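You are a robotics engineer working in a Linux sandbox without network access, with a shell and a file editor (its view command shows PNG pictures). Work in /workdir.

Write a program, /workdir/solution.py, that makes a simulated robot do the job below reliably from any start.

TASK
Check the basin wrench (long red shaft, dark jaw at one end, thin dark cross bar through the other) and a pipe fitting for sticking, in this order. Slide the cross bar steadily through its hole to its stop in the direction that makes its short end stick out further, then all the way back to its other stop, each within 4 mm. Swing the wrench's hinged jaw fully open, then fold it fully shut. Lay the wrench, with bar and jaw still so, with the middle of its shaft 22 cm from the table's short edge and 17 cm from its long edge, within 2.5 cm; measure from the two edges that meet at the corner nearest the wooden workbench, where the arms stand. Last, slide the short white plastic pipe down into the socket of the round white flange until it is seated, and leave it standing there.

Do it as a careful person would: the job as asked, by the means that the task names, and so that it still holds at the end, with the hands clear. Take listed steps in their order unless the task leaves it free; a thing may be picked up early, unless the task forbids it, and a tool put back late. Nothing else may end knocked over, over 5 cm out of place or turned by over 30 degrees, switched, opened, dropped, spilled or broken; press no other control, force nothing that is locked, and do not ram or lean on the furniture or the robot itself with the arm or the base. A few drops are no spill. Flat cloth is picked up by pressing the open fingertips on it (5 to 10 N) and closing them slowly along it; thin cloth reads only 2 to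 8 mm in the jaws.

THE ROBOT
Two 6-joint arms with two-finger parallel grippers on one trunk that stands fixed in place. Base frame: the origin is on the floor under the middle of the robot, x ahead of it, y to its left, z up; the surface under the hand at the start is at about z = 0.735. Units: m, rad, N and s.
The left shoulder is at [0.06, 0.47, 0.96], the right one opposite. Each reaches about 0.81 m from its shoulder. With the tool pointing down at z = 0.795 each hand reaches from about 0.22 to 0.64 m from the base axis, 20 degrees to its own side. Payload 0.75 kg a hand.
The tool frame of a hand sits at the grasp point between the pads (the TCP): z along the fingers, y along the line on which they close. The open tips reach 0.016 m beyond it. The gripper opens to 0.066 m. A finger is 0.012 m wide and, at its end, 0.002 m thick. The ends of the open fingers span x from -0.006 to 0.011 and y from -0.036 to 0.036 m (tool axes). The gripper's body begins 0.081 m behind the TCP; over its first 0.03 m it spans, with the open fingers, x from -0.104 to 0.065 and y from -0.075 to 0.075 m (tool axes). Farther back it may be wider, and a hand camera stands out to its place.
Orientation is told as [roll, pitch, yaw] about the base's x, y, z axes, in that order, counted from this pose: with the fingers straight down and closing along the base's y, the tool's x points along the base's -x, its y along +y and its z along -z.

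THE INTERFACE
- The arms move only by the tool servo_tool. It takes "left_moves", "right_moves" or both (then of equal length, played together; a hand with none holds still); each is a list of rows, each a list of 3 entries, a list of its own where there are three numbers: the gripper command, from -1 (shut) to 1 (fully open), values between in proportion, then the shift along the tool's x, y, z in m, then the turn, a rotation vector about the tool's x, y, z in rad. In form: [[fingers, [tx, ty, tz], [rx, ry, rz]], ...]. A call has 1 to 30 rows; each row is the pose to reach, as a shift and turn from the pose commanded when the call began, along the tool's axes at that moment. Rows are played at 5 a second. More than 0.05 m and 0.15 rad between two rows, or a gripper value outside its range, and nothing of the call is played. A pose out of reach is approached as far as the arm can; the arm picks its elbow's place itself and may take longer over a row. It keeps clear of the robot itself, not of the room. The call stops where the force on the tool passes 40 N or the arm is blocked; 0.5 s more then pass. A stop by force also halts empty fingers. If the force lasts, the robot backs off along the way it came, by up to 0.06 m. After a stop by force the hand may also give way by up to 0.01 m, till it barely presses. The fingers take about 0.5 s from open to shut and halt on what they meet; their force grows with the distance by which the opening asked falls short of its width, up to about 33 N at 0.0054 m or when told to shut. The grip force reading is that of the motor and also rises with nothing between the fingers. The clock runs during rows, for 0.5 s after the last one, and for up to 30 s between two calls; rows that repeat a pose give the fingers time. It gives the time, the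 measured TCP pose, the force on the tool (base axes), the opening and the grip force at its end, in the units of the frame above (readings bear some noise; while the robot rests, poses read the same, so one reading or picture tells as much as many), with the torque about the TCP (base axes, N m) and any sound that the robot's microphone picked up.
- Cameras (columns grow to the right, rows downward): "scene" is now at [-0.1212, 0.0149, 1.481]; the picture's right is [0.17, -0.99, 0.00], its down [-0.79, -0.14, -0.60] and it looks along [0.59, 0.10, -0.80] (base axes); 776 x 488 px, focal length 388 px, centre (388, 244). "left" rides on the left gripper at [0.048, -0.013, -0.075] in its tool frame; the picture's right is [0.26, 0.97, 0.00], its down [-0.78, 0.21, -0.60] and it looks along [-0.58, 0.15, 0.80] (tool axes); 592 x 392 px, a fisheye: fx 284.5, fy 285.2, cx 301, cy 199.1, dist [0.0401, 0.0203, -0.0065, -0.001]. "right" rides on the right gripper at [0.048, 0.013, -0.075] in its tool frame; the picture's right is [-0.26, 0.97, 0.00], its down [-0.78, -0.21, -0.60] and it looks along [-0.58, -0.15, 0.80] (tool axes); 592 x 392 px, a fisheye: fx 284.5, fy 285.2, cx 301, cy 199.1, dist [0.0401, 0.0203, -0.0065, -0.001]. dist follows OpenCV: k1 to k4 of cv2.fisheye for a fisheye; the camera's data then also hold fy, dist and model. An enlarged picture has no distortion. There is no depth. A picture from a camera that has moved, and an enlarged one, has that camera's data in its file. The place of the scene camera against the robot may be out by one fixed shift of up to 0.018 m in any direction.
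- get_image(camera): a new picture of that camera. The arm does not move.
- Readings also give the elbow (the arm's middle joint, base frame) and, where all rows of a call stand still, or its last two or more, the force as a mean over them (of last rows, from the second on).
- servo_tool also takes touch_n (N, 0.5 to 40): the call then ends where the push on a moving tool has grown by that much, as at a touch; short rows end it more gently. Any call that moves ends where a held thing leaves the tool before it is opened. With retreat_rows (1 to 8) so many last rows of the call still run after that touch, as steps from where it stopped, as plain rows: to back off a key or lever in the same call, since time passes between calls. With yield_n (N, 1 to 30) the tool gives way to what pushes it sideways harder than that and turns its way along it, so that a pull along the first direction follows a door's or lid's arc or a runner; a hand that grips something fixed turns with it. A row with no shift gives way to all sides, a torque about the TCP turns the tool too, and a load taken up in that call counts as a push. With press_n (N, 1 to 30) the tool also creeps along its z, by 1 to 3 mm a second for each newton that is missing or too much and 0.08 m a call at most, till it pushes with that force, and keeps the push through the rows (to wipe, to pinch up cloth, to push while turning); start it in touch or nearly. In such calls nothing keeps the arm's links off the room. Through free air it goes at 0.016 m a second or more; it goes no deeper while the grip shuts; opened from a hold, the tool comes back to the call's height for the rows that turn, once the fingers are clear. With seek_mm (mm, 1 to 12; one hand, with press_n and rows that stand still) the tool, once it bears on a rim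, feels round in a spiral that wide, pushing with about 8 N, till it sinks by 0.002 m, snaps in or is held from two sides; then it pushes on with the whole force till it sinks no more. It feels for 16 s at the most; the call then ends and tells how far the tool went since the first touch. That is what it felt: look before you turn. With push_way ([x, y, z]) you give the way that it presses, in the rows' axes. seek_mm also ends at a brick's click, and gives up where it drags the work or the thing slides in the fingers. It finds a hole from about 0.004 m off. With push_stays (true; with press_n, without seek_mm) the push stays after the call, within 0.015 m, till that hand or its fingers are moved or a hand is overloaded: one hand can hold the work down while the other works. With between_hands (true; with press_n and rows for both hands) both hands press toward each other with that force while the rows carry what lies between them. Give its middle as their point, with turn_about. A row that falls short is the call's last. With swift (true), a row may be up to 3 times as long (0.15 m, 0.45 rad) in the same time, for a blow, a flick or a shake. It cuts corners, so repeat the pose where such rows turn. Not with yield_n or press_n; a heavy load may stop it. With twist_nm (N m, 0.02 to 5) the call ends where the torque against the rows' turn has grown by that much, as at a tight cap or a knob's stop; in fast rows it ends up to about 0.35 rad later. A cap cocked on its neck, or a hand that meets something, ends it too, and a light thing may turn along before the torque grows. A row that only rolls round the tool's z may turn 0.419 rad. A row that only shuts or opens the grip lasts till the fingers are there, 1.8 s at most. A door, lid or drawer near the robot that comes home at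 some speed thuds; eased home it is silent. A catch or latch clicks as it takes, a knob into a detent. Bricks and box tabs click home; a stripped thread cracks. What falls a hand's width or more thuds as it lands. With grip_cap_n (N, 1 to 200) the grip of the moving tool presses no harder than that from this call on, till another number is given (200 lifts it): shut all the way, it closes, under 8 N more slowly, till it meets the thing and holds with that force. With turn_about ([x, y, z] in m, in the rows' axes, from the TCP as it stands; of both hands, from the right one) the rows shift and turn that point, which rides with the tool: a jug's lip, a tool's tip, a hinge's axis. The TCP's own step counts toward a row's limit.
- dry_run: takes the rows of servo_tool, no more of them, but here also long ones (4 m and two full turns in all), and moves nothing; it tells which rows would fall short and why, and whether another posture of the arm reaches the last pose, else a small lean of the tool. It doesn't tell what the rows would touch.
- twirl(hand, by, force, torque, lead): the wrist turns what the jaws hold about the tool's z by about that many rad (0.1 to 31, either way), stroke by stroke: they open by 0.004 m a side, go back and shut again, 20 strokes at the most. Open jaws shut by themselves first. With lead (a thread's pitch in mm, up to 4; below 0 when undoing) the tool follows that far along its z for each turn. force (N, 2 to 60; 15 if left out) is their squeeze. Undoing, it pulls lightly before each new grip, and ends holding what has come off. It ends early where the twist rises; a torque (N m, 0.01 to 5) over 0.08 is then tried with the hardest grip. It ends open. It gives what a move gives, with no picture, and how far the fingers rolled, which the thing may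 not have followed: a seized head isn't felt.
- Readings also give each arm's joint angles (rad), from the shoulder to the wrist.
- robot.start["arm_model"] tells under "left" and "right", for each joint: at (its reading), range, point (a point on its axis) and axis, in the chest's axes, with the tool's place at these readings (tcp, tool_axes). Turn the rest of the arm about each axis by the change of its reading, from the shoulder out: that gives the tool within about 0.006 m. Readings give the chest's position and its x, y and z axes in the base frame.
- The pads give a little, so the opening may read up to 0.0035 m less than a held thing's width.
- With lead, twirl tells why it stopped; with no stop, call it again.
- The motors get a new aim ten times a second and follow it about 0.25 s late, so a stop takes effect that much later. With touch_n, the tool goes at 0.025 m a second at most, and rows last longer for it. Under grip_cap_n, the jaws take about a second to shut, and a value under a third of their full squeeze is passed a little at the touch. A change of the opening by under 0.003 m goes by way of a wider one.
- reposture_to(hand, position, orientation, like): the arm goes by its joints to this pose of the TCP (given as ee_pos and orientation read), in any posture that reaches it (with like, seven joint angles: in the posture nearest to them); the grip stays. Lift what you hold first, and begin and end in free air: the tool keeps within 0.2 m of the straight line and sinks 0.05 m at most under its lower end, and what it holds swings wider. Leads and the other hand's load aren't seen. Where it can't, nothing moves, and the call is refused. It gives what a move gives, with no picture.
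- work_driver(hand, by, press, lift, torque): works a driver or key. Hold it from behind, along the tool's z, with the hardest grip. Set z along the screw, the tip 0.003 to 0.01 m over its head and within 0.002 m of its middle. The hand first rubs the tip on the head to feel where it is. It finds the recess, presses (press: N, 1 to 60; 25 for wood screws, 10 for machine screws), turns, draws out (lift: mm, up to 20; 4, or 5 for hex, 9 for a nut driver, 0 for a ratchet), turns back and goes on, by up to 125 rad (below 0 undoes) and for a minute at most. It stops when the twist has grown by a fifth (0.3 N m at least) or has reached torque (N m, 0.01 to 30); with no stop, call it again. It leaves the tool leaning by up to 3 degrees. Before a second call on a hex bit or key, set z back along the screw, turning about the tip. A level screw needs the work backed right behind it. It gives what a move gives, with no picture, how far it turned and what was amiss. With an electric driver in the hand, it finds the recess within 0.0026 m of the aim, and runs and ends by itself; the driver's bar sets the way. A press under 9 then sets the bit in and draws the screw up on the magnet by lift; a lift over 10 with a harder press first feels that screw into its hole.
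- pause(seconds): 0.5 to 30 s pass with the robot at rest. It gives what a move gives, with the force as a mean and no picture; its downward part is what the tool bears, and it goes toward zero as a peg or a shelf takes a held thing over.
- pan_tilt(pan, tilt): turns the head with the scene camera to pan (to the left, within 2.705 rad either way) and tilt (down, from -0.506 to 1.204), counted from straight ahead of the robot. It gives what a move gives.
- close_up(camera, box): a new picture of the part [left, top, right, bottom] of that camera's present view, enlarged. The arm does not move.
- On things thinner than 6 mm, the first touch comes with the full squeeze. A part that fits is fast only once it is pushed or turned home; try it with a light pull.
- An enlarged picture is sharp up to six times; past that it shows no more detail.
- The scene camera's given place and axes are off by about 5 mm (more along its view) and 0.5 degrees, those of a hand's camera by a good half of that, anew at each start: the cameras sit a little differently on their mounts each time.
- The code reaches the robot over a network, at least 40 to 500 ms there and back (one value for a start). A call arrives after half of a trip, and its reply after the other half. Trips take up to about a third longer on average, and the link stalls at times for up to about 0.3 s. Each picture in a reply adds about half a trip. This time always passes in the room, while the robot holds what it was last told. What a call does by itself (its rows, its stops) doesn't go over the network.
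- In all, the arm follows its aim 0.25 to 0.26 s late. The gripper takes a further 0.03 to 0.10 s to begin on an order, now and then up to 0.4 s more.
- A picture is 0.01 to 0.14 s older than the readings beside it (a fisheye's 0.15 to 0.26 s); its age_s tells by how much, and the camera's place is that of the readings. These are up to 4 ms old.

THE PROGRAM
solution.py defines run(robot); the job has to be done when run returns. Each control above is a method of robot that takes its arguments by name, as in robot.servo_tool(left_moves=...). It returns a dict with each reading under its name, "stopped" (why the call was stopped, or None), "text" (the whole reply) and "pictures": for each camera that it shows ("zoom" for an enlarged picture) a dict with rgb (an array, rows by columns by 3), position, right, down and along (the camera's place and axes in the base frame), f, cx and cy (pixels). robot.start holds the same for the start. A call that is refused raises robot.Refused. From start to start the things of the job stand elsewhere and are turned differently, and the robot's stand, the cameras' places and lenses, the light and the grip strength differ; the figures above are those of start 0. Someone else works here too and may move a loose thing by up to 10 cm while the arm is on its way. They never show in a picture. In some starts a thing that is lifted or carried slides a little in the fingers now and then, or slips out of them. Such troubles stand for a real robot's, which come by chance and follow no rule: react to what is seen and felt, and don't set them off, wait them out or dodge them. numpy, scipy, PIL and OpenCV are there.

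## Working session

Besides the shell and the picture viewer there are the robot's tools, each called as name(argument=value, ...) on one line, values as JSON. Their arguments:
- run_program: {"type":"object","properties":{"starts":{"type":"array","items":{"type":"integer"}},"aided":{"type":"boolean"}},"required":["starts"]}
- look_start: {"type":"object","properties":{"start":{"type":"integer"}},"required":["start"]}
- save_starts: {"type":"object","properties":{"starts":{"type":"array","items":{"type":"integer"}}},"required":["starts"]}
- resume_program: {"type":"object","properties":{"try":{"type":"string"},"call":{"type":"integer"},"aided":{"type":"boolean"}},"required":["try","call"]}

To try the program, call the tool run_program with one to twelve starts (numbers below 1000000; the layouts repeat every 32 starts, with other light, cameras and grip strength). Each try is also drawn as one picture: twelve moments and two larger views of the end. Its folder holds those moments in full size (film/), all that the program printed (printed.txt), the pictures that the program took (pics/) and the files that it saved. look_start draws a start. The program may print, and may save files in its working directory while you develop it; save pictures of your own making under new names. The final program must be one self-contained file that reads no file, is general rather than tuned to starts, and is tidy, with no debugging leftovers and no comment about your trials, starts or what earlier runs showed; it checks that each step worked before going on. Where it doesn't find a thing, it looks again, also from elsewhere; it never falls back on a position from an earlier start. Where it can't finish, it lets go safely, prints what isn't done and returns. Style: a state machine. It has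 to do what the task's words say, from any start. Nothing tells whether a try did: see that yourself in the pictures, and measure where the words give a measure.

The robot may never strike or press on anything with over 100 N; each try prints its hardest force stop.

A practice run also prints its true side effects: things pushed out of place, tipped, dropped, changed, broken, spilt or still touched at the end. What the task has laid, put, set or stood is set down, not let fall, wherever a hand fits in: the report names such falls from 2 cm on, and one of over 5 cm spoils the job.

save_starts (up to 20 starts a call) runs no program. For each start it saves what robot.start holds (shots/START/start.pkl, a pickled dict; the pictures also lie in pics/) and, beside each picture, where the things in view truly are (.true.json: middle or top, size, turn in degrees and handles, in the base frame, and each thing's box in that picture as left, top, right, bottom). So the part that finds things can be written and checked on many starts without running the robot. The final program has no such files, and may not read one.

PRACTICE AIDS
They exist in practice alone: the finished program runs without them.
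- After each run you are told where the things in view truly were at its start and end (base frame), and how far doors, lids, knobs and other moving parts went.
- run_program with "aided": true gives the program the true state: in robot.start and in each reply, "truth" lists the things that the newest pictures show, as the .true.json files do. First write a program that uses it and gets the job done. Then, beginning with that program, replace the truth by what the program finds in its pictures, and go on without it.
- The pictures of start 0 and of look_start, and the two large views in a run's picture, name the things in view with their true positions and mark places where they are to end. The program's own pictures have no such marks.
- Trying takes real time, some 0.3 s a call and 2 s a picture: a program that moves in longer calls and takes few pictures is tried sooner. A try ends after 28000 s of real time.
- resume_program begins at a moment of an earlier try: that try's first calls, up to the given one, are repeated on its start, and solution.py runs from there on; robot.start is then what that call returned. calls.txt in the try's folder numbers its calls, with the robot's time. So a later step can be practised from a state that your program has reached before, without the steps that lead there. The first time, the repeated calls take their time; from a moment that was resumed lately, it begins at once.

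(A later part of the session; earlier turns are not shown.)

run_program(starts=[18,22,1], aided=true)

```text
start 18: the program ran to its end; ended at 423 s after 207 calls; force stops 0; side effects: none; picture: runs/030_start18/film.png
truly, at the start (base frame, m): wrench cross bar middle [0.338, -0.007, 0.744], slid to 0.008 (shut 0.0, open 0.03); wrench jaw middle [0.557, 0.159, 0.746], turned to 0.2 degrees (shut 0.0, open 60.0); basin wrench middle [0.449, 0.064, 0.745], turned 46.0 degrees; white pipe stub middle [0.394, -0.111, 0.746], turned -172.0 degrees; socket flange middle [0.491, -0.04, 0.751], turned 133.0 degrees; bagged supply tube middle [0.379, 0.251, 0.745], turned 43.0 degrees; rubber eraser block middle [0.552, -0.177, 0.747], turned 35.0 degrees; large roller wheel middle [0.537, 0.104, 0.747], turned to 0.7 degrees (shut 0.0, open 360.0); rubber stopper middle [0.574, -0.202, 0.746], turned 45.0 degrees; square key middle [0.58, -0.175, 0.742], turned -56.0 degrees; dark nut middle [0.588, -0.166, 0.741], turned 45.0 degrees; brad box middle [0.604, 0.317, 0.746], turned 108.0 degrees; brass slug middle [0.6, -0.157, 0.741], turned 45.0 degrees; steel coupler middle [0.604, -0.177, 0.744], turned 45.0 degrees; carpenter pencil middle [0.604, -0.139, 0.741], turned 27.0 degrees; rubber washer middle [0.623, -0.156, 0.74], turned 45.0 degrees
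truly, at the end (base frame, m): wrench cross bar middle [0.319, -0.051, 0.744], slid to 0.0004 (shut 0.0, open 0.03); wrench jaw middle [0.503, 0.155, 0.746], turned to 0.0 degrees (shut 0.0, open 60.0); basin wrench middle [0.417, 0.039, 0.745], turned 59.0 degrees; folding table top [0.778, -0.141, 0.735], turned -45.0 degrees; white pipe stub middle [0.49, -0.039, 0.796], turned 104.0 degrees; socket flange middle [0.49, -0.039, 0.751], turned 134.0 degrees; bagged supply tube middle [0.379, 0.251, 0.745], turned 43.0 degrees
truly, parts that move: wrench cross bar slides from 0 (shut) to 30 (open) mm: 8 at the start, -0 to 30 on the way, 0.4 at the end; wrench jaw turns from 0 (shut) to 60 (open) degrees: 0.2 at the start, -0 to 60 on the way, 0 at the end; large roller wheel turns from 0 (shut) to 360 (open) degrees: 0.7 at the start, 0.7 to 0.7 on the way, 0.7 at the end; small roller wheel turns from 0 (shut) to 360 (open) degrees: 0.4 at the start, 0.4 to 0.4 on the way, 0.4 at the end; left tool box latch turns from 0 (shut) to 100 (open) degrees: 84 at the start, 84 to 84 on the way, 84 at the end
 0.0 | P 394,-111,746 y-172 t0 | F 491,-40,751 y133 t0
   track basin wrench 0.5 [0.68, 0.91, 0.95] [ 0.   0.   0.   0.3  0.1 -2.6]
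   parts [0.69, 0.91, 0.95] [0.1 0.1 0.  0.9 0.3 9.8] slide -0.2 jaw 0.3
   track flange 0.71 [0.97, 0.97] [-0.1 -0.   0.   0. ]
   track white pipe 0.41 [0.93] [0. 0. 0. 0.]
== seat_pipe W 417,39,745 y59 t0 | 0.0004 | 0.0 | P 394,-111,746 y-172 t0 | F 491,-40,751 y133 t0
plan white pipe 0 1.04 right [ 59.  36. 108. -60.  28. 102.]
   track white pipe 0.26 [0.89] [1.9 1.  0.  4.6]
   down [ 0.6  0.4  0.8  1.8 -0.9  4.4]
   down [-0.5  0.7 -0.1  1.6 -0.7 -1.7]
   down [ 0.1 -0.3  0.2 -0.  -1.7  2.1]
   held 0.0197 [ 0.7  0.5  0.   1.3  0.6 -0.9] W 417,39,745 y59 t0 | 0.0004 | 0.0 | P 394,-111,746 y-172 t1 | F 491,-40,751 y133 t0
== find_socket W 417,39,745 y59 t0 | 0.0004 | 0.0 | P 511,-35,836 y50 t89 | F 491,-40,751 y133 t0
   pipe [-0.4 -0.   1.1  0.   0.6] 0.95 0.95
   socket [0.9 0.4 0.1 0. ] [0.99, 0.79]
   off [19.6  6.3 21.5] W 417,39,745 y59 t0 | 0.0004 | 0.0 | P 511,-34,842 y81 t90 | F 491,-40,751 y133 t0
== enter_socket W 417,39,745 y59 t0 | 0.0004 | 0.0 | P 493,-42,823 y50 t89 | F 491,-40,751 y133 t0
   pipe [ 0.4 -0.3 -0.4  0.  -5.5] 0.97 0.97
   socket [-0.1  0.1  0.1  0. ] [0.95, 0.82]
   off [ 1.3 -1.2  1.9] W 417,39,745 y59 t0 | 0.0004 | 0.0 | P 493,-42,823 y50 t89 | F 491,-40,751 y133 t0
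   pipe [ 0.1 -0.2 -0.1  0.  -4.1] 0.96 0.95
   socket [0.2 0.5 0.4 0. ] [0.95, 0.91]
   off [ 1.4 -0.6  0.4] W 417,39,745 y59 t0 | 0.0004 | 0.0 | P 492,-41,822 y125 t90 | F 491,-39,751 y133 t0
   pipe [ 0.1 -0.1 -0.1  0.  -1.8] 0.96 0.95
   socket [0.3 0.8 0.3 0. ] [0.95, 0.9]
   off [1.2 0.6 0.4] W 417,39,745 y59 t0 | 0.0004 | 0.0 | P 492,-39,822 y121 t90 | F 491,-39,751 y133 t0
   pipe [ 0.1 -0.4 -0.1  0.  -7. ] 0.93 0.96
   socket [-2.1 -0.   0.3  0. ] [0.95, 0.89]
   off [-1.1  1.6 -6.7] W 417,39,745 y59 t0 | 0.0004 | 0.0 | P 489,-38,815 y71 t89 | F 489,-39,751 y134 t0
== push_home W 417,39,745 y59 t0 | 0.0004 | 0.0 | P 489,-38,815 y71 t89 | F 489,-39,751 y134 t0
   in [ 0.6  1.6  0.5  7.4 -8.1  5.2] W 417,39,745 y59 t0 | 0.0004 | 0.0 | P 490,-38,796 y117 t90 | F 490,-39,751 y134 t0
== check_all W 417,39,745 y59 t0 | 0.0004 | 0.0 | P 490,-39,796 y104 t90 | F 490,-39,751 y134 t0
   stands [493.4 -29.3   0.7  -0.7   1.8] [0.92, 0.8, 0.98]
   track basin wrench 0.49 [0.67, 0.91, 0.94] [ 0.  -0.   0.   0.2 -0.1 -0.5]
   parts [0.67, 0.91, 0.94] [0.1 0.1 0.  0.9 0.3 9.8] slide -0.3 jaw 0.2
off goal [ 4.8 -2.1]
The job is done.

start 22: the program ran to its end; ended at 443 s after 186 calls; force stops 0; side effects: none; picture: runs/030_start22/film.png
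truly, at the start (base frame, m): wrench cross bar middle [0.231, 0.05, 0.744], slid to 0.008 (shut 0.0, open 0.03); wrench jaw middle [0.45, 0.217, 0.746], turned to 0.2 degrees (shut 0.0, open 60.0); basin wrench middle [0.342, 0.121, 0.745], turned 46.0 degrees; white pipe stub middle [0.523, -0.075, 0.746], turned 51.0 degrees; socket flange middle [0.395, -0.008, 0.751], turned 43.0 degrees; bagged supply tube middle [0.379, 0.251, 0.745], turned 43.0 degrees; brad box middle [0.604, 0.317, 0.746], turned 108.0 degrees; large roller wheel middle [0.537, 0.104, 0.747], turned to 0.7 degrees (shut 0.0, open 360.0); rubber eraser block middle [0.552, -0.177, 0.747], turned 35.0 degrees; solder spool middle [0.681, 0.29, 0.756], turned 5.0 degrees; square key middle [0.58, -0.175, 0.742], turned -56.0 degrees; torpedo level middle [0.683, 0.198, 0.747], turned 136.0 degrees; spline roller middle [0.625, 0.099, 0.747], turned -3.0 degrees; rubber stopper middle [0.574, -0.202, 0.746], turned 45.0 degrees; carpenter pencil middle [0.604, -0.139, 0.741], turned 27.0 degrees; brass slug middle [0.6, -0.157, 0.741], turned 45.0 degrees
truly, at the end (base frame, m): wrench cross bar middle [0.282, 0.049, 0.744], slid to 0.0 (shut 0.0, open 0.03); wrench jaw middle [0.559, 0.053, 0.746], turned to -0.0 degrees (shut 0.0, open 60.0); basin wrench middle [0.415, 0.037, 0.745], turned 11.0 degrees; white pipe stub middle [0.41, -0.027, 0.796], turned -58.0 degrees; socket flange middle [0.41, -0.027, 0.751], turned 42.0 degrees; bagged supply tube middle [0.379, 0.251, 0.745], turned 43.0 degrees
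truly, parts that move: wrench cross bar slides from 0 (shut) to 30 (open) mm: 8 at the start, -0 to 28.9 on the way, 0 at the end; wrench jaw turns from 0 (shut) to 60 (open) degrees: 0.2 at the start, 0 to 60 on the way, -0 at the end; large roller wheel turns from 0 (shut) to 360 (open) degrees: 0.7 at the start, 0.7 to 0.7 on the way, 0.7 at the end; small roller wheel turns from 0 (shut) to 360 (open) degrees: 0.4 at the start, 0.4 to 0.4 on the way, 0.4 at the end; left tool box latch turns from 0 (shut) to 100 (open) degrees: 84 at the start, 84 to 84 on the way, 84 at the end
-44.7]
   parts [0.6, 0.0, 0.77] [ 0.6  0.2  0.   1.2 10.  28.8] slide -0.6 jaw -0.7
== check_wrench W 415,37,745 y11 t0 | 0.0 | -0.0 | P 523,-75,746 y51 t0 | F 409,-30,751 y42 t0
   track basin wrench 0.34 [0.67, 0.89, 0.84] [-0.3 -1.   0.   2.4 -0.1 34.6]
   parts [0.68, 0.89, 0.84] [ 0.1  0.1  0.   0.8  0.2 12.5] slide -0.6 jaw 0.6
off goal [ 2.4 -4. ]
== survey W 415,37,745 y11 t0 | 0.0 | -0.0 | P 523,-75,746 y51 t0 | F 409,-30,751 y42 t0
   track basin wrench 0.36 [0.69, 0.89, 0.82] [ 0.  -0.1  0.  -0.2 -0.  -3.1]
   parts [0.69, 0.89, 0.82] [ 0.1  0.1  0.   0.8  0.2 13.2] slide -0.7 jaw 0.4
   track flange 0.71 [0.98, 0.97] [ 0.4 -2.7  0.   0. ]
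   track white pipe 0.5 [0.9] [0.  0.  0.  0.2]
== seat_pipe W 415,37,745 y11 t0 | 0.0 | -0.0 | P 523,-75,746 y51 t0 | F 409,-30,751 y42 t0
plan white pipe 0 0.77 right [ 37.  48.  83.  20.  20. -30.]
   track white pipe 0.2 [0.84] [ -1.5   1.4   0.  -11.4]
   down [-0.9  0.8 -0.7  0.7  1.3  0. ]
   down [ 0.1  0.9 -0.6 -1.1  2.5 -0. ]
   down [ 0.1  0.4 -0.1  1.2  2.4 -3.2]
   held 0.0201 [-0.   0.5 -0.5  4.9  2.9  1.4] W 415,37,745 y11 t0 | 0.0 | -0.0 | P 523,-75,746 y50 t1 | F 409,-30,751 y42 t0
== find_socket W 415,37,745 y11 t0 | 0.0 | -0.0 | P 429,-21,842 y27 t90 | F 409,-30,751 y42 t0
   pipe [ 2.   0.3 -0.3  0.  12.6] 0.85 0.87
   socket [-0.   2.5 -0.8  0. ] [0.86, 0.78]
   off [19.7  6.7 15.7] W 415,37,745 y11 t0 | 0.0 | -0.0 | P 429,-22,839 y-46 t90 | F 409,-30,751 y42 t0
== enter_socket W 415,37,745 y11 t0 | 0.0 | -0.0 | P 409,-29,825 y102 t90 | F 409,-30,751 y42 t0
   pipe [ 0.2 -0.3 -0.3  0.  -6. ] 0.88 0.88
   socket [-0.4 -0.2 -0.2  0. ] [0.69, 0.96]
   off [-0.6  0.5  1.9] W 415,37,745 y11 t0 | 0.0 | -0.0 | P 409,-29,825 y103 t90 | F 409,-30,751 y42 t0
   pipe [-0.3  0.2  0.3  0.   2.2] 0.87 0.9
   socket [-0.1  0.4 -0.2  0. ] [0.76, 0.97]
   off [-0.5 -1.2 -7.2] W 415,37,745 y11 t0 | 0.0 | -0.0 | P 409,-30,816 y56 t90 | F 409,-29,751 y42 t0
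== push_home W 415,37,745 y11 t0 | 0.0 | -0.0 | P 409,-30,816 y56 t90 | F 409,-29,751 y42 t0
   in [ 0.7  1.3 -1.4  0.9 -7.6 -1.4] W 415,37,745 y11 t0 | 0.0 | -0.0 | P 410,-28,796 y60 t90 | F 410,-27,751 y42 t0
== check_all W 415,37,745 y11 t0 | 0.0 | -0.0 | P 410,-27,796 y-58 t90 | F 410,-27,751 y42 t0
   stands [414.7 -20.8  -0.8   1.6  11.4] [0.89, 0.81, 0.96]
   track basin wrench 0.36 [0.69, 0.89, 0.82] [ 0.  -0.   0.   0.4 -0.1 -0.7]
   parts [0.69, 0.89, 0.82] [ 0.1  0.1  0.   0.8  0.2 13.2] slide -0.8 jaw 0.3
off goal [ 2.4 -4.1]
The job is done.

start 1: the program ran to its end; ended at 376 s after 173 calls; force stops 0; side effects: none; picture: runs/030_start1/film.png
truly, at the start (base frame, m): wrench cross bar middle [0.243, 0.091, 0.744], slid to 0.008 (shut 0.0, open 0.03); wrench jaw middle [0.462, 0.258, 0.746], turned to 0.2 degrees (shut 0.0, open 60.0); basin wrench middle [0.353, 0.162, 0.745], turned 46.0 degrees; white pipe stub middle [0.358, -0.076, 0.746], turned 89.0 degrees; socket flange middle [0.419, 0.059, 0.751], turned 163.0 degrees; bagged supply tube middle [0.344, 0.286, 0.745], turned 43.0 degrees; brad box middle [0.569, 0.353, 0.746], turned 108.0 degrees; solder spool middle [0.645, 0.325, 0.756], turned 5.0 degrees; rubber eraser block middle [0.517, -0.142, 0.747], turned 35.0 degrees; large roller wheel middle [0.501, 0.14, 0.747], turned to 0.7 degrees (shut 0.0, open 360.0); rubber stopper middle [0.539, -0.167, 0.746], turned 45.0 degrees; carpenter pencil middle [0.569, -0.104, 0.741], turned 27.0 degrees; torpedo level middle [0.647, 0.234, 0.747], turned 136.0 degrees; steel coupler middle [0.569, -0.141, 0.744], turned 45.0 degrees; midget wrench pouch middle [0.587, 0.056, 0.738], turned 44.0 degrees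; rubber washer middle [0.587, -0.12, 0.74], turned 45.0 degrees
truly, at the end (base frame, m): wrench cross bar middle [0.277, -0.014, 0.744], slid to 0.0 (shut 0.0, open 0.03); wrench jaw middle [0.465, 0.189, 0.746], turned to 0.0 degrees (shut 0.0, open 60.0); basin wrench middle [0.378, 0.074, 0.745], turned 58.0 degrees; white pipe stub middle [0.44, 0.05, 0.796], turned 64.0 degrees; socket flange middle [0.44, 0.05, 0.751], turned 163.0 degrees; bagged supply tube middle [0.344, 0.286, 0.745], turned 43.0 degrees
truly, parts that move: wrench cross bar slides from 0 (shut) to 30 (open) mm: 8 at the start, -0 to 30 on the way, 0 at the end; wrench jaw turns from 0 (shut) to 60 (open) degrees: 0.2 at the start, -0 to 60 on the way, 0 at the end; large roller wheel turns from 0 (shut) to 360 (open) degrees: 0.7 at the start, 0.7 to 0.7 on the way, 0.7 at the end; left tool box latch turns from 0 (shut) to 100 (open) degrees: 84 at the start, 84 to 84 on the way, 84 at the end; small roller wheel turns from 0 (shut) to 360 (open) degrees: 0.4 at the start, 0.4 to 0.4 on the way, 0.4 at the end
.   14.2   0.  -36.4]
   parts [0.49, 0.0, 0.88] [ 0.3  0.4  0.   1.2 10.  23.5] slide -0.2 jaw -2.4
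== check_wrench W 378,74,745 y58 t0 | 0.0 | 0.0 | P 358,-76,746 y89 t0 | F 438,51,751 y163 t0
   track basin wrench 0.46 [0.65, 0.76, 0.89] [-0.2  0.6  0.  -2.8 -4.6 38.1]
   parts [0.65, 0.74, 0.93] [ 0.1  0.1  0.   0.9  0.5 10.4] slide -0.8 jaw 0.7
off goal [ 0.3 -2.1]
== survey W 378,74,745 y58 t0 | 0.0 | 0.0 | P 358,-76,746 y89 t0 | F 438,51,751 y163 t0
   track basin wrench 0.42 [0.65, 0.77, 0.86] [-0.3 -0.6  0.   2.1 -4.2 22.6]
   parts [0.67, 0.73, 0.93] [ 0.1  0.1  0.   0.9  0.5 10.4] slide -0.7 jaw 0.7
   track flange 0.66 [0.97, 0.93] [-0.6 -1.4  0.   0. ]
   track white pipe 0.43 [0.95] [-0.  -0.   0.   0.3]
== seat_pipe W 378,74,745 y58 t0 | 0.0 | 0.0 | P 358,-76,746 y89 t0 | F 438,51,751 y163 t0
plan white pipe 0 0.47 left [ 56.  53.  71.  33.  34. -60.]
   track white pipe 0.21 [0.85] [0.6 1.  0.  1.8]
   down [-1.4  0.1 -1.   7.8  4.9 -1.7]
   down [ 0.8  0.  -0.4  0.5 -2.9 -1.2]
   down [ 1.1 -3.4  2.4 -8.  -7.6 -0.7]
   held 0.0197 [ 0.7 -3.3  2.  -9.9 -4.3 -1.6] W 378,74,745 y58 t0 | 0.0 | 0.0 | P 358,-76,746 y89 t1 | F 438,51,751 y163 t0
== find_socket W 378,74,745 y58 t0 | 0.0 | 0.0 | P 462,41,849 y113 t91 | F 438,51,751 y163 t0
   pipe [ -1.3   0.2  -3.5 -40.5   1.6] 0.85 0.99
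   socket [ 1.1  0.8 -0.3  0. ] [0.92, 0.87]
   off [19.8 -8.2 18.2] W 378,74,745 y58 t0 | 0.0 | 0.0 | P 461,43,840 y-13 t87 | F 438,51,751 y163 t0
== enter_socket W 378,74,745 y58 t0 | 0.0 | 0.0 | P 438,54,822 y-26 t89 | F 438,51,751 y163 t0
   pipe [-0.1  0.1  0.1  0.   2.7] 0.97 0.95
   socket [-0.4  0.1  0.1  0. ] [0.92, 0.84]
   off [-1.1  2.4  0.1] W 378,74,745 y58 t0 | 0.0 | 0.0 | P 438,54,822 y-27 t89 | F 438,51,751 y163 t0
   pipe [ 0.1 -0.  -0.2  0.  -1.6] 0.95 0.93
   socket [-0.2  0.3  0.   0. ] [0.64, 0.91]
   off [ 0.3 -0.8 -6.1] W 378,74,745 y58 t0 | 0.0 | 0.0 | P 439,52,816 y-6 t89 | F 438,52,751 y163 t0
== push_home W 378,74,745 y58 t0 | 0.0 | 0.0 | P 439,52,816 y-6 t89 | F 438,52,751 y163 t0
   in [ 1.3 -2.3 -0.4 -3.5 -7.4  1.1] W 378,74,745 y58 t0 | 0.0 | 0.0 | P 440,50,796 y13 t90 | F 439,50,751 y163 t0
== check_all W 378,74,745 y58 t0 | 0.0 | 0.0 | P 440,50,796 y64 t90 | F 440,50,751 y163 t0
   stands [454.5  55.4   0.   -1.    5.3] [0.88, 0.83, 0.92]
   track basin wrench 0.49 [0.65, 0.86, 0.94] [-0.   0.1  0.  -0.   0.1 -2.3]
   parts [0.66, 0.86, 0.94] [ 0.1  0.1  0.   0.9  0.3 10.2] slide -0.6 jaw 0.6
off goal [ 0.2 -2.1]
The job is done.
```

```bash
cd /workdir && ls && wc -l src/*.py && cat tools/build.sh && cat tools/sum.sh
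```

```text
__pycache__
pics
runs
scratch
shots
solution.py
src
start0
tools
  177 src/a_geo.py
  135 src/b_fit.py
  333 src/c_arm.py
  284 src/d_things.py
  141 src/e_bench.py
  214 src/f_plan.py
  506 src/g_job.py
   56 src/z_dev.py
 1846 total
#!/bin/bash
# usage: build.sh [extra.py]   |   build.sh final   |   build.sh resume runs/NNN/ck_x.pkl
cd /workdir
if [ "$1" = final ]; then cat src/[a-y]_*.py | grep -v '# dev$' | sed 's/  # final$//' > solution.py
elif [ "$1" = resume ]; then cat src/[a-z]_*.py | grep -v '# final$' > solution.py
cat >> solution.py <<EOT
def run(robot):
    D = restore(Spy(robot), '/workdir/$2')
    D['job'].run_from(getattr(D['job'], D['name']))
EOT
else cat src/[a-z]_*.py $1 | grep -v '# final$' > solution.py; fi
python3 -m py_compile solution.py
#!/bin/bash
for d in "$@"; do for r in /workdir/runs/$d*; do echo "#### $(basename $r)"; grep -E "^(==|Trouble|plan|room|berth|Not|The job|Traceback|.*Error)" $r/printed.txt | grep -v -E "^== (set_up|calibrate|recover)" | cut -c1-${W:-130}; done; done
```

```bash
cd /workdir && cat src/g_job.py
```

```text
# ---------------------------------------------------------------- the job

CALIBRATION_VIEWS = [(0.24, 0, 0, 0), (0.24, 0.9, -0.3, 0), (0.26, 1.2, -0.2, -0.35), (0.22, 0.3, -0.5, 0.3), (0.28, -0.3, 0, -0.3),
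                     (0.24, -1.0, -0.2, 0.3), (0.22, -0.8, -0.4, 0), (0.26, 0, -0.6, 0)]
SLACK = {SLIDE: 0.0025, ANGLE: np.radians(4)}
BAR_OVERSHOOT, JAW_OVERSHOOT = 0.005, np.radians(4)
BAR_PRESS = 0.004
GOAL_SLACK = 0.016
FLANGE_LEEWAY = 0.04
PIPE_BOX = (120, 0, 480, 340)
FINE_REACHES = (0.004, 0.002, 0.001, 0.0005)
TRIES = 7


class Job:
    """A state machine: each state does a piece of work and returns the next state."""

    def __init__(self, robot):
        self.robot = robot
        self.arms = [Arm(robot, side) for side in ('left', 'right')]
        self.bench = Bench(robot)
        self.wrench, self.flange, self.pipe = self.bench.things
        self.planner = Planner(self.bench, [])
        self.steps = {self.slide_bar_out: 'slide the cross bar out to its stop',
                      self.slide_bar_back: 'slide the cross bar back to its other stop',
                      self.swing_jaw: 'swing the jaw open and fold it shut',
                      self.lay_wrench: 'lay the wrench at its place',
                      self.seat_pipe: 'seat the pipe in the flange'}
        self.done = set()
        self.visits = collections.Counter()
        self.out = list(self.arms)
        self.in_hand = self.held_pipe = None
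        self.flange_home = None
        self.pipe_may_stand = False

    def run(self):
        self.run_from(self.set_up)  # dev
    def run_from(self, state):  # dev
        state = self.set_up  # final
        while state is not None:
            checkpoint(self, state.__name__)  # dev
            self.visits[state] += 1
            if self.visits[state] > TRIES * (4 if state in (self.survey, self.recover) else 1):
                state = self.give_up
            log('==', state.__name__, report(self.robot))  # dev
            try:
                state = state()
                save_kept()  # dev
            except (Trouble, self.robot.Refused) as trouble:
                print('Trouble:', trouble)
                save_kept()  # dev
                state = self.recover

    def next_step(self):
        return next((step for step in self.steps if step not in self.done), self.check_all)

    def finish(self, step):
        self.done.add(step)
        self.planner.tried.clear()

    # ------------------------------------------------------------ states

    def set_up(self):
        """Finds the table, the wrench and its goal; each try looks another way."""
        bench = self.bench
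        self.park()
        bench.find_table((0.0, 0.3, -0.3)[(self.visits[self.set_up] - 1) % 3])
        tiles = bench.tiles()
        if not bench.find(self.wrench, tiles, bench.middles, 0.25):
            raise Trouble('the wrench is not found')
        bench.find_goal(tiles)
        bench.find(self.flange, tiles, bench.middles, 0.25)
        return self.calibrate

    def calibrate(self):
        """Calibrates the arms that reach the work, and lines them up with the scene camera by the things that both see."""
        bench = self.bench
        for arm in self.arms:
            if arm in self.planner.arms or norm((bench.goal - arm.shoulder)[:2]) > 0.7:
                continue
            marks = [(thing, thing.x) for thing in (self.wrench, self.flange) if bench.confirm(thing)]
            target = (bench.goal + self.wrench.x[:3]) / 2
            poses = [arm.viewpoint(target, *view) for view in CALIBRATION_VIEWS]
            views = [self.look_from(arm, T) for T in poses if T is not None]
            self.park()
            if len(views) < 6 or not arm.calibrate(views):
                raise Trouble('the %s arm could not be calibrated' % arm.side)
            self.line_up(arm, views, [thing for thing, x in marks if bench.confirm(thing) and norm((thing.x - x)[:2]) < 0.003])
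            self.planner.arms.append(arm)
        return self.survey

    def survey(self):
        """Finds where everything lies now."""
        bench = self.bench
        self.park()
        tiles = bench.tiles()
        for thing in bench.things:
            if thing is self.pipe and self.pipe_may_stand and self.pipe_stands():
                continue
            if not bench.confirm(thing) and not (bench.find(thing, tiles, bench.middles, 0.25) and bench.confirm(thing)):
                self.sweep(thing)
        if self.flange_home is None or norm((self.flange.x - self.flange_home)[:2]) > FLANGE_LEEWAY + 0.008:
            self.flange_home = self.flange.x
        bench.map_clutter(tiles)
        return self.next_step()

    def slide_bar_out(self):
        return self.slide_bar(self.slide_bar_out, BAR_TRAVEL, BAR_TRAVEL + BAR_OVERSHOOT)

    def slide_bar_back(self):
        return self.slide_bar(self.slide_bar_back, 0.0, -BAR_OVERSHOOT)

    def swing_jaw(self):
        """Swings the jaw to its open stop and back in one grip, for it does not stay open by itself."""
        wrench = self.wrench
        plan = self.plan_with_room(lambda x: self.planner.swinging(x, JAW_TRAVEL + JAW_OVERSHOOT))
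        arm, T = plan.arm, self.approach(plan)
        self.grasp(plan, T)
        self.in_hand = None
        arm.follow(jaw_stroke(wrench.x, T, JAW_TRAVEL + JAW_OVERSHOOT), free=False)
        log('   stroke', arm.width, report(self.robot))  # dev
        wrench.x[ANGLE] = JAW_TRAVEL
        seen = wrench.track([arm.look()]) or self.bench.confirm(wrench)
        wrench.x[ANGLE] = wrap(yaw_of(arm.pose @ inv(plan.hold)) - wrench.x[3])
        log('   open', seen, np.degrees(wrench.x[ANGLE]).round(1), report(self.robot))  # dev
        opened = seen and self.holds(plan) and abs(wrench.x[ANGLE] - JAW_TRAVEL) < SLACK[ANGLE]
        arm.follow(jaw_stroke(wrench.x, arm.pose, -JAW_OVERSHOOT), free=False)
        log('   stroke', arm.width, report(self.robot))  # dev
        if self.ends_at(plan, ANGLE, 0.0) and opened:
            self.finish(self.swing_jaw)
        return self.next_step()

    def lay_wrench(self):
        """Clears the wrench's place of the pipe and the flange, then carries it there."""
        planner, wrench, flange, pipe = self.planner, self.wrench, self.flange, self.pipe
        self.plan_with_room(planner.lifting)
        _, berth = planner.berth(self.flange_home)
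        if berth is None:
            raise Trouble('the wrench cannot be carried to its place')
        log('berth', round(_, 2), ((berth[:2] - self.bench.goal[:2]) * 1000).round(), np.degrees(berth[3]).round())  # dev
        taken = wrench.discs(berth) + [0, 0, 0, 0.006]
        moves = [(wrench, berth)]
        if disc_gap(flange.discs(top=False), taken) < -0.002:
            options = planner.places(flange, self.flange_home, FLANGE_LEEWAY, 0.004, 0)
            moves.insert(0, (flange, planner.free_place(flange, options, taken, but=(wrench, pipe), margin=0)[1]))
            taken = np.vstack([taken, flange.discs(moves[0][1])])
        if disc_gap(pipe.discs(top=False), taken) < 0.002:
            moves.insert(0, (pipe, self.pipe_place(taken)[1]))
        for thing, target in moves:
            self.carry(thing, target)
        return self.check_wrench

    def check_wrench(self):
        """Makes sure of the wrench's place, and that the bar and the jaw have stayed at their stops."""
        wrench = self.wrench
        self.park()
        if not self.bench.confirm(wrench):
            raise Trouble('the wrench is not where it was laid')
        lies_right = self.wrench_lies_right()
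        for j, step, point in ((SLIDE, self.slide_bar_back, (-0.115, -0.005, 0)), (ANGLE, self.swing_jaw, (0.13, -0.01, 0))):
            if not (wrench.seen[j] and wrench.x[j] < SLACK[j]):
                self.inspect(apply(wrench.pose, point), j)
            if wrench.x[j] > SLACK[j]:
                self.done.discard(step)
        if lies_right and self.next_step() == self.lay_wrench:
            self.finish(self.lay_wrench)
        return self.survey

    def seat_pipe(self):
        """Takes up the pipe, from a better place if need be, and turns it upright by the socket."""
        planner, pipe = self.planner, self.pipe
        plan = planner.seating_cost()(pipe.x)
        if plan.cost > 2.0:
            cost, place = self.pipe_place(np.zeros((0, 4)))
            if cost < plan.cost - 0.5:
                self.carry(pipe, place)
                return self.seat_pipe
        arm = plan.arm
        self.grasp(plan, self.approach(plan))
        _, T = planner.seat(arm, plan.hold)
        self.held_pipe = held_frame(inv(plan.hold), T)
        arm.go(raised(arm.pose, 0.035), 0.007)
        self.pipe_may_stand = True
        arm.travel(past_socket(T), 0.045, apply(self.held_pipe, Pipe.bodies[0][0][0]))
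        return self.find_socket

    def find_socket(self):
        """Looks at the socket past the pipe, then hangs the pipe just over it."""
        arm = self.in_hand[0].arm
        arm.go(past_socket(self.plumb(arm, PLATE_TOP)), 0.006)
        self.sight_joint(arm, first=True)
        arm.go(self.plumb(arm, BOSS_TOP + 0.012), 0.005)
        arm.go(self.plumb(arm, BOSS_TOP + 0.004), 0.004)
        return self.enter_socket

    def enter_socket(self):
        """Sets the pipe on the socket's mouth; where it stays on the rim, rubs it lightly toward the middle."""
        arm = self.in_hand[0].arm
        for rubs in range(6):
            off = self.sight_joint(arm)
            if off[2] < -0.003:
                return self.push_home
            beyond = -0.001 * unit(off * [1, 1, 0]) * (rubs > 0)
            arm.go(shifted(self.plumb(arm, BOSS_TOP - 0.006), beyond), 0.002, free=False)
        arm.go(raised(arm.pose, 0.03), 0.005)
        return self.find_socket

    def push_home(self):
        """Slides the pipe down till it bears on its seat, and lets go."""
        arm = self.in_hand[0].arm
        T = self.plumb(arm, PLATE_TOP)
        arm.go(raised(T, -0.005), 0.002, free=False)
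        log('   in', (gap(T, arm.pose) * 1000).round(1), report(self.robot))  # dev
        if arm.pose[2, 3] > T[2, 3] + 0.005:
            arm.go(raised(arm.pose, 0.04), 0.004)
            return self.find_socket
        self.let_go(arm, 0.045, -arm.pose[:3, 2])
        arm.go(raised(arm.pose, 0.07))
        return self.check_all

    def check_all(self):
        """With the hands clear, makes sure that everything holds."""
        self.park()
        if not self.pipe_stands():
            raise Trouble('the pipe is not seated')
        if not (self.bench.confirm(self.wrench) and self.wrench_lies_right()):
            self.done.discard(self.lay_wrench)
            raise Trouble('the wrench is not at its place')
        print('The job is done.')

    def recover(self):
        self.free_hands()
        if self.bench.goal is None:
            return self.set_up
        return self.survey if self.visits[self.survey] else self.calibrate

    def give_up(self):
        try:
            self.free_hands()
            self.park()
        except (Trouble, self.robot.Refused) as trouble:
            print('Trouble:', trouble)
        print('Not done:', '; '.join(text for step, text in self.steps.items() if step not in self.done) or 'the last check')

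    # ------------------------------------------------------------ looking

    def look_from(self, arm, T):
        self.bring(arm, T)
        return arm.look()

    def line_up(self, arm, views, things):
        """Shifts and turns an arm's frame so that it has these things where the scene camera has them."""
        for thing in things:
            seen = copy.copy(thing)
            if seen.track(views, radius=0.04):
                yaw = thing.x[3] - seen.x[3]
                arm.base = flat_frame(*thing.x[:3], yaw) @ frame(p=-seen.x[:3])
                log('lined up', arm.side, thing.name, ((thing.x - seen.x)[:4] * 1000).round(1))  # dev
                return
        raise Trouble('the %s arm could not be lined up with the scene camera' % arm.side)

    def sweep(self, thing):
        """Looks for a thing with the hands' cameras, all over the table within reach, the nearest places first."""
        bench = self.bench
        targets = [bench.goal + (dx, dy, 0) for dx in (-0.17, 0, 0.17) for dy in np.arange(-2, 3) * 0.17]
        for target in sorted(targets, key=lambda p: norm((p - thing.x[:3])[:2])):
            arm = min(self.planner.arms, key=lambda a: norm(a.shoulder - target))
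            T = arm.viewpoint(target, 0.25) if bench.table.inside(target) > -0.03 else None
            if T is not None and bench.find(thing, [self.look_from(arm, T)], [target], 0.14):
                return
        raise Trouble('the %s is not found' % thing.name)

    def inspect(self, point, j):
        """Measures the bar or the jaw from close by."""
        wrench = self.wrench
        options = [(arm.cost([T]) + (arm not in self.out), arm, T) for arm in self.planner.arms for yaw in (0, 0.7, -0.7)
                   for T in [arm.viewpoint(point, 0.19, yaw)] if T is not None]
        for _, arm, T in sorted(options, key=first_of)[:3]:
            if wrench.track([self.look_from(arm, T)]) and wrench.seen[j]:
                return
        raise Trouble('the wrench is unclear')

    def wrench_lies_right(self):
        log('off goal', ((self.wrench.x[:2] - self.bench.goal[:2]) * 1000).round(1))  # dev
        return norm(self.wrench.x[:2] - self.bench.goal[:2]) < GOAL_SLACK

    def pipe_stands(self):
        """Tells, and keeps in mind, whether the scene camera shows the pipe seated."""
        flange = self.flange
        view = self.bench.look(flange.x, 0.14)
        keep('stands', [view], x=flange.x)  # dev
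        self.done.discard(self.seat_pipe)
        for dx, dy in itertools.product((0, -0.006, 0.006), repeat=2):
            fit = Fit([view], STANDING, standing_poses, np.r_[flange.x[:2] + (dx, dy), 0, 0, 0], STANDING_SPREAD, flange.reaches)
            log('   stands', (fit.x * 1000).round(1), [round(float(fit.support(b)), 2) for b in range(3)])  # dev
            if fit.support(0) > 0.5 and fit.support(2) > 0.85 and abs(fit.x[2]) < 0.003:
                self.done.add(self.seat_pipe)
                self.pipe.x = np.r_[fit.x[:2], self.pipe.x[2:]]
                return True
        return False

    # ------------------------------------------------------------ moving

    def bring(self, arm, T):
        """Takes an empty hand to a pose, with the other arm out of the way."""
        self.park(but=arm)
        far = arm not in self.out
        self.out = [arm]
        arm.travel(T, 0.22 if far else 0.14 if self.pipe_may_stand else 0.07)

    def park(self, but=None):
        for arm in [arm for arm in self.out if arm is not but]:
            arm.travel(frame(DOWN, (0.3, np.sign(arm.shoulder[1]) * 0.55, 1.05)), 0.25)
            self.out.remove(arm)

    def approach(self, plan):
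        """Hovers over a grip till the hand's camera shows that the thing lies still under it. Gives the grip's pose."""
        if plan.arm is None:
            raise Trouble('no hand can take a grip that is needed')
        arm, thing = plan.arm, plan.thing
        T = thing.poses(thing.x)[plan.part] @ plan.hold
        log('plan', thing.name, plan.part, round(plan.cost, 2), arm.side, np.degrees(arm.joint_path([T])[0]).round())  # dev
        self.planner.tried.append((arm, T))
        for _ in range(5):
            if not thing.track([self.look_from(arm, raised(T, HOVER))]):
                thing.misses.append(thing.x)
                raise Trouble('the %s is not where it was' % thing.name)
            last, T = T, thing.poses(thing.x)[plan.part] @ plan.hold
            if norm(gap(last, T)[:3]) < 0.005:
                return T
        raise Trouble('the %s does not lie still' % thing.name)

    def grasp(self, plan, T):
        arm = plan.arm
        arm.grip(plan.grip.opening)
        arm.go(raised(T, 0.03))
        for height in (0.02, 0.01, 0):
            arm.go(raised(T, height), 0.005, free=height > 0)
            if arm.pose[2, 3] - T[2, 3] > height + 0.003:
                arm.go(raised(T, height - 0.001), free=False)
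            log('   down', (gap(raised(T, height), arm.pose) * 1000).round(1))  # dev
            if arm.pose[2, 3] - T[2, 3] > height + 0.0045:
                raise Trouble('the fingers came down on something')
        arm.grip(0)
        log('   held', arm.width, (gap(T, arm.pose) * 1000).round(1), report(self.robot))  # dev
        if not self.holds(plan):
            raise Trouble('the fingers missed the %s' % plan.thing.name)
        self.in_hand = plan, T

    def let_go(self, arm, opening, way=Z):
        arm.relax()
        arm.grip(opening)
        self.in_hand = None
        arm.go(shifted(arm.pose, way * HOVER), 0.012)
        arm.grip(OPEN)

    def holds(self, plan):
        return abs(plan.arm.width - plan.grip.width) < 0.004

    def slide_bar(self, step, stop, beyond):
        """Slides the bar against a stop in one even stroke, pressing it down lightly so that the wrench stays put."""
        wrench = self.wrench
        plan = self.plan_with_room(lambda x: self.planner.sliding(x, beyond))
        T = self.approach(plan)
        self.grasp(plan, T)
        self.in_hand = None
        plan.arm.follow(bar_stroke(wrench.x, raised(T, -BAR_PRESS), beyond), free=False)
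        log('   stroke', (gap(bar_stroke(wrench.x, T, beyond)[-1], plan.arm.pose) * 1000).round(1), plan.arm.width, report(self.robot))  # dev
        if self.ends_at(plan, SLIDE, stop):
            self.finish(step)
        return self.next_step()

    def ends_at(self, plan, j, stop):
        """Lets go of the bar or the jaw, and tells whether it is seen at this stop."""
        wrench, point = self.wrench, plan.arm.pose[:3, 3]
        wrench.x[j] = stop
        self.let_go(plan.arm, plan.grip.opening)
        if not (wrench.track([plan.arm.look()]) and wrench.seen[j]):
            self.inspect(point, j)
        return abs(wrench.x[j] - stop) < SLACK[j]

    def plan_with_room(self, plan_at):
        """The plan for some work on the wrench. Where that is cramped, it is first carried to a better place, well off its goal."""
        wrench, planner = self.wrench, self.planner
        plan = plan_at(wrench.x)
        if plan.cost > 1.8:
            options = [x for x in planner.places(wrench, wrench.x, 0.2, 0.02, 0.7) if norm(x[:2] - self.bench.goal[:2]) > 0.045]
            cost, place = planner.free_place(wrench, options, np.zeros((0, 4)), lambda x: plan_at(x).cost,
                                             lambda x: 0.4 * planner.swinging(x, JAW_TRAVEL).cost, lambda x: 0.3 * planner.lifting(x).cost)
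            log('room', round(plan.cost, 2), round(cost, 2), place)  # dev
            if cost < plan.cost - 0.2:
                self.carry(wrench, place)
                return plan_at(wrench.x)
        return plan

    def pipe_place(self, avoid):
        seating = self.planner.seating_cost()
        options = self.planner.places(self.pipe, self.pipe.x, 0.26, 0.02, 1.5)
        return self.planner.free_place(self.pipe, options, avoid, lambda x: seating(x).cost)

    def carry(self, thing, target):
        """Carries a thing low over the table and sets it down."""
        if target is None:
            raise Trouble('there is no place for the %s' % thing.name)
        plan = self.planner.carrying(thing, target)
        arm, T = plan.arm, self.approach(plan)
        _, lift = self.planner.passage(thing, target, self.planner.passages(thing, target), arm, T)
        self.grasp(plan, T)
        T = raised(T, arm.pose[2, 3] - T[2, 3])
        E = flat_frame(*target[:4]) @ inv(thing.pose) @ T
        if lift:
            arm.weight = thing.weight
            arm.go(raised(T, LOW_LIFT), 0.005)
            log('   lifted', lift, (gap(raised(T, LOW_LIFT), arm.pose) * 1000).round(1), report(self.robot))  # dev
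            if arm.pose[2, 3] < T[2, 3] + LOW_LIFT / 2:
                arm.strength = arm.moment(arm.q + arm.zero, thing.weight) - 0.4
                raise Trouble('the %s is too heavy at this reach' % thing.name)
            arm.go(raised(T, lift), 0.006)
        arm.follow(between(raised(T, lift), raised(E, lift), 0.01 if lift else 0.004, 0.05), free=lift > 0)
        self.in_hand = plan, E
        log('   carried', (gap(raised(E, lift), arm.pose) * 1000).round(1), arm.width, report(self.robot))  # dev
        arm.go(raised(E, min(lift, 0.007)), 0.004, free=lift > 0)
        arm.go(raised(E, -0.002), 0.0025, free=False)
        log('   set', (gap(E, arm.pose) * 1000).round(1), report(self.robot))  # dev
        self.let_go(arm, plan.grip.opening)
        thing.x = np.r_[target[:4], thing.x[4:]]
        if not thing.track([arm.look()]):
            raise Trouble('the %s is not where it was set down' % thing.name)

    def plumb(self, arm, height):
        """The tool's pose at which the held pipe hangs straight down, with its lower end at this height over the flange's origin."""
        T = arm.pose
        T = frame(turn(np.cross((T @ self.held_pipe)[:3, 0], -Z)) @ T[:3, :3], T[:3, 3])
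        return shifted(T, self.flange.x[:3] + Z * height - apply(T @ self.held_pipe, X * PIPE_LENGTH / 2))

    def sight_joint(self, arm, first=False):
        """Looks at the held pipe and the socket. Gives the way from the middle of the socket's mouth to the pipe's lower end."""
        view = arm.look(PIPE_BOX)
        self.sight_pipe(arm, view, first)
        self.sight_socket(view, view.pose @ inv(arm.mount) @ self.held_pipe, first)
        off = apply(arm.pose @ self.held_pipe, X * PIPE_LENGTH / 2) - self.flange.x[:3] - Z * BOSS_TOP
        log('   off', (off * 1000).round(1), report(self.robot))  # dev
        keep('insert', [view], G=self.held_pipe, tool=arm.pose, socket=self.flange.x[:3], mount=arm.mount, first=first)  # dev
        return off

    def sight_pipe(self, arm, view, first):
        """Corrects the pipe's pose in the tool's frame. It is taken not to have tipped in the fingers unless that fits clearly better."""
        view = copy.copy(view)
        view.pose = arm.mount

        def poses(x):
            return [self.held_pipe @ frame(turn([0, x[3], x[4]]), x[:3])]

        def fit(along, tilt, play):
            return Fit([view], Pipe.bodies, poses, [along, 0, 0, tilt, 0], [0.006, 0.0006, 0.002, play, 0.01], FINE_REACHES)

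        firm = max((fit(along, 0, 0) for along in (0, -0.005, 0.005)), key=Fit.support)
        loose = max((fit(along, tilt, 0.03) for along in (0, -0.01, 0.01) for tilt in (0, -0.1, 0.1, -0.2, 0.2)), key=Fit.support)
        best = loose if loose.support() > firm.support() + 0.08 else firm
        log('   pipe', (best.x * 1000).round(1), round(float(firm.support()), 2), round(float(loose.support()), 2))  # dev
        if best.support() < 0.6:
            raise Trouble('the pipe is not in the fingers as it should be')
        self.held_pipe = poses(best.x * (1 if first or best is loose else 0.6))[0]

    def sight_socket(self, view, pipe_pose, first):
        """Corrects the flange's place: widely at first, and later, when the pipe hides much of it, only nearby."""
        flange = self.flange

        def support(fit):
            return (fit.support(0) + fit.support(1)) / 2

        shifts = itertools.product(np.arange(-2, 3) * 0.005, repeat=2) if first else [(0, 0)]
        fit = max((Fit([view], flange.bodies + [Pipe.bodies[0][:1]], lambda x: flange.poses(x) + [pipe_pose], flange.x + (dx, dy, 0, 0),
                       (0.005, 0.005, 0.0005, 0), FINE_REACHES[0 if first else 1:]) for dx, dy in shifts), key=support)
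        log('   socket', ((fit.x - flange.x) * 1000).round(1), [round(float(fit.support(b)), 2) for b in range(2)])  # dev
        if support(fit) > 0.65:
            flange.x = np.r_[fit.x[:2], flange.x[2:]]
        elif first:
            raise Trouble('the flange is not where it was')

    def free_hands(self):
        """Sets down what a hand holds, opens the fingers and lifts them clear."""
        held, self.in_hand = self.in_hand, None
        if held is not None and held[0].arm.width > held[0].grip.width - 0.004:
            plan, T = held
            arm = plan.arm
            load = apply(inv(plan.hold), np.vstack([part[0] for part in plan.thing.bodies[0]]))
            if norm(gap(arm.pose, T)[3:]) > 0.8:
                arm.go(raised(arm.pose, 0.04), 0.005)
                arm.travel(raised(T, 0.03), 0.045, load)
            arm.go(raised(T, max(0.0, arm.pose[2, 3] - T[2, 3])), 0.01)
            arm.go(T, 0.003, free=False)
        for arm in self.out:
            if arm.fingers < 1:
                self.let_go(arm, max(arm.width + 0.015, 0.03))


def held_frame(G, T):
    """The held pipe's pose in the tool's frame, with +x toward the end that is down at the tool's pose T, and y along the tool's."""
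    axis = G[:3, 0] * -np.sign((T @ G)[2, 0])
    return frame(np.array([axis, Y, np.cross(axis, Y)]).T, G[:3, 3])


def run(robot):
    robot = Spy(robot)  # dev
    Job(robot).run()
```

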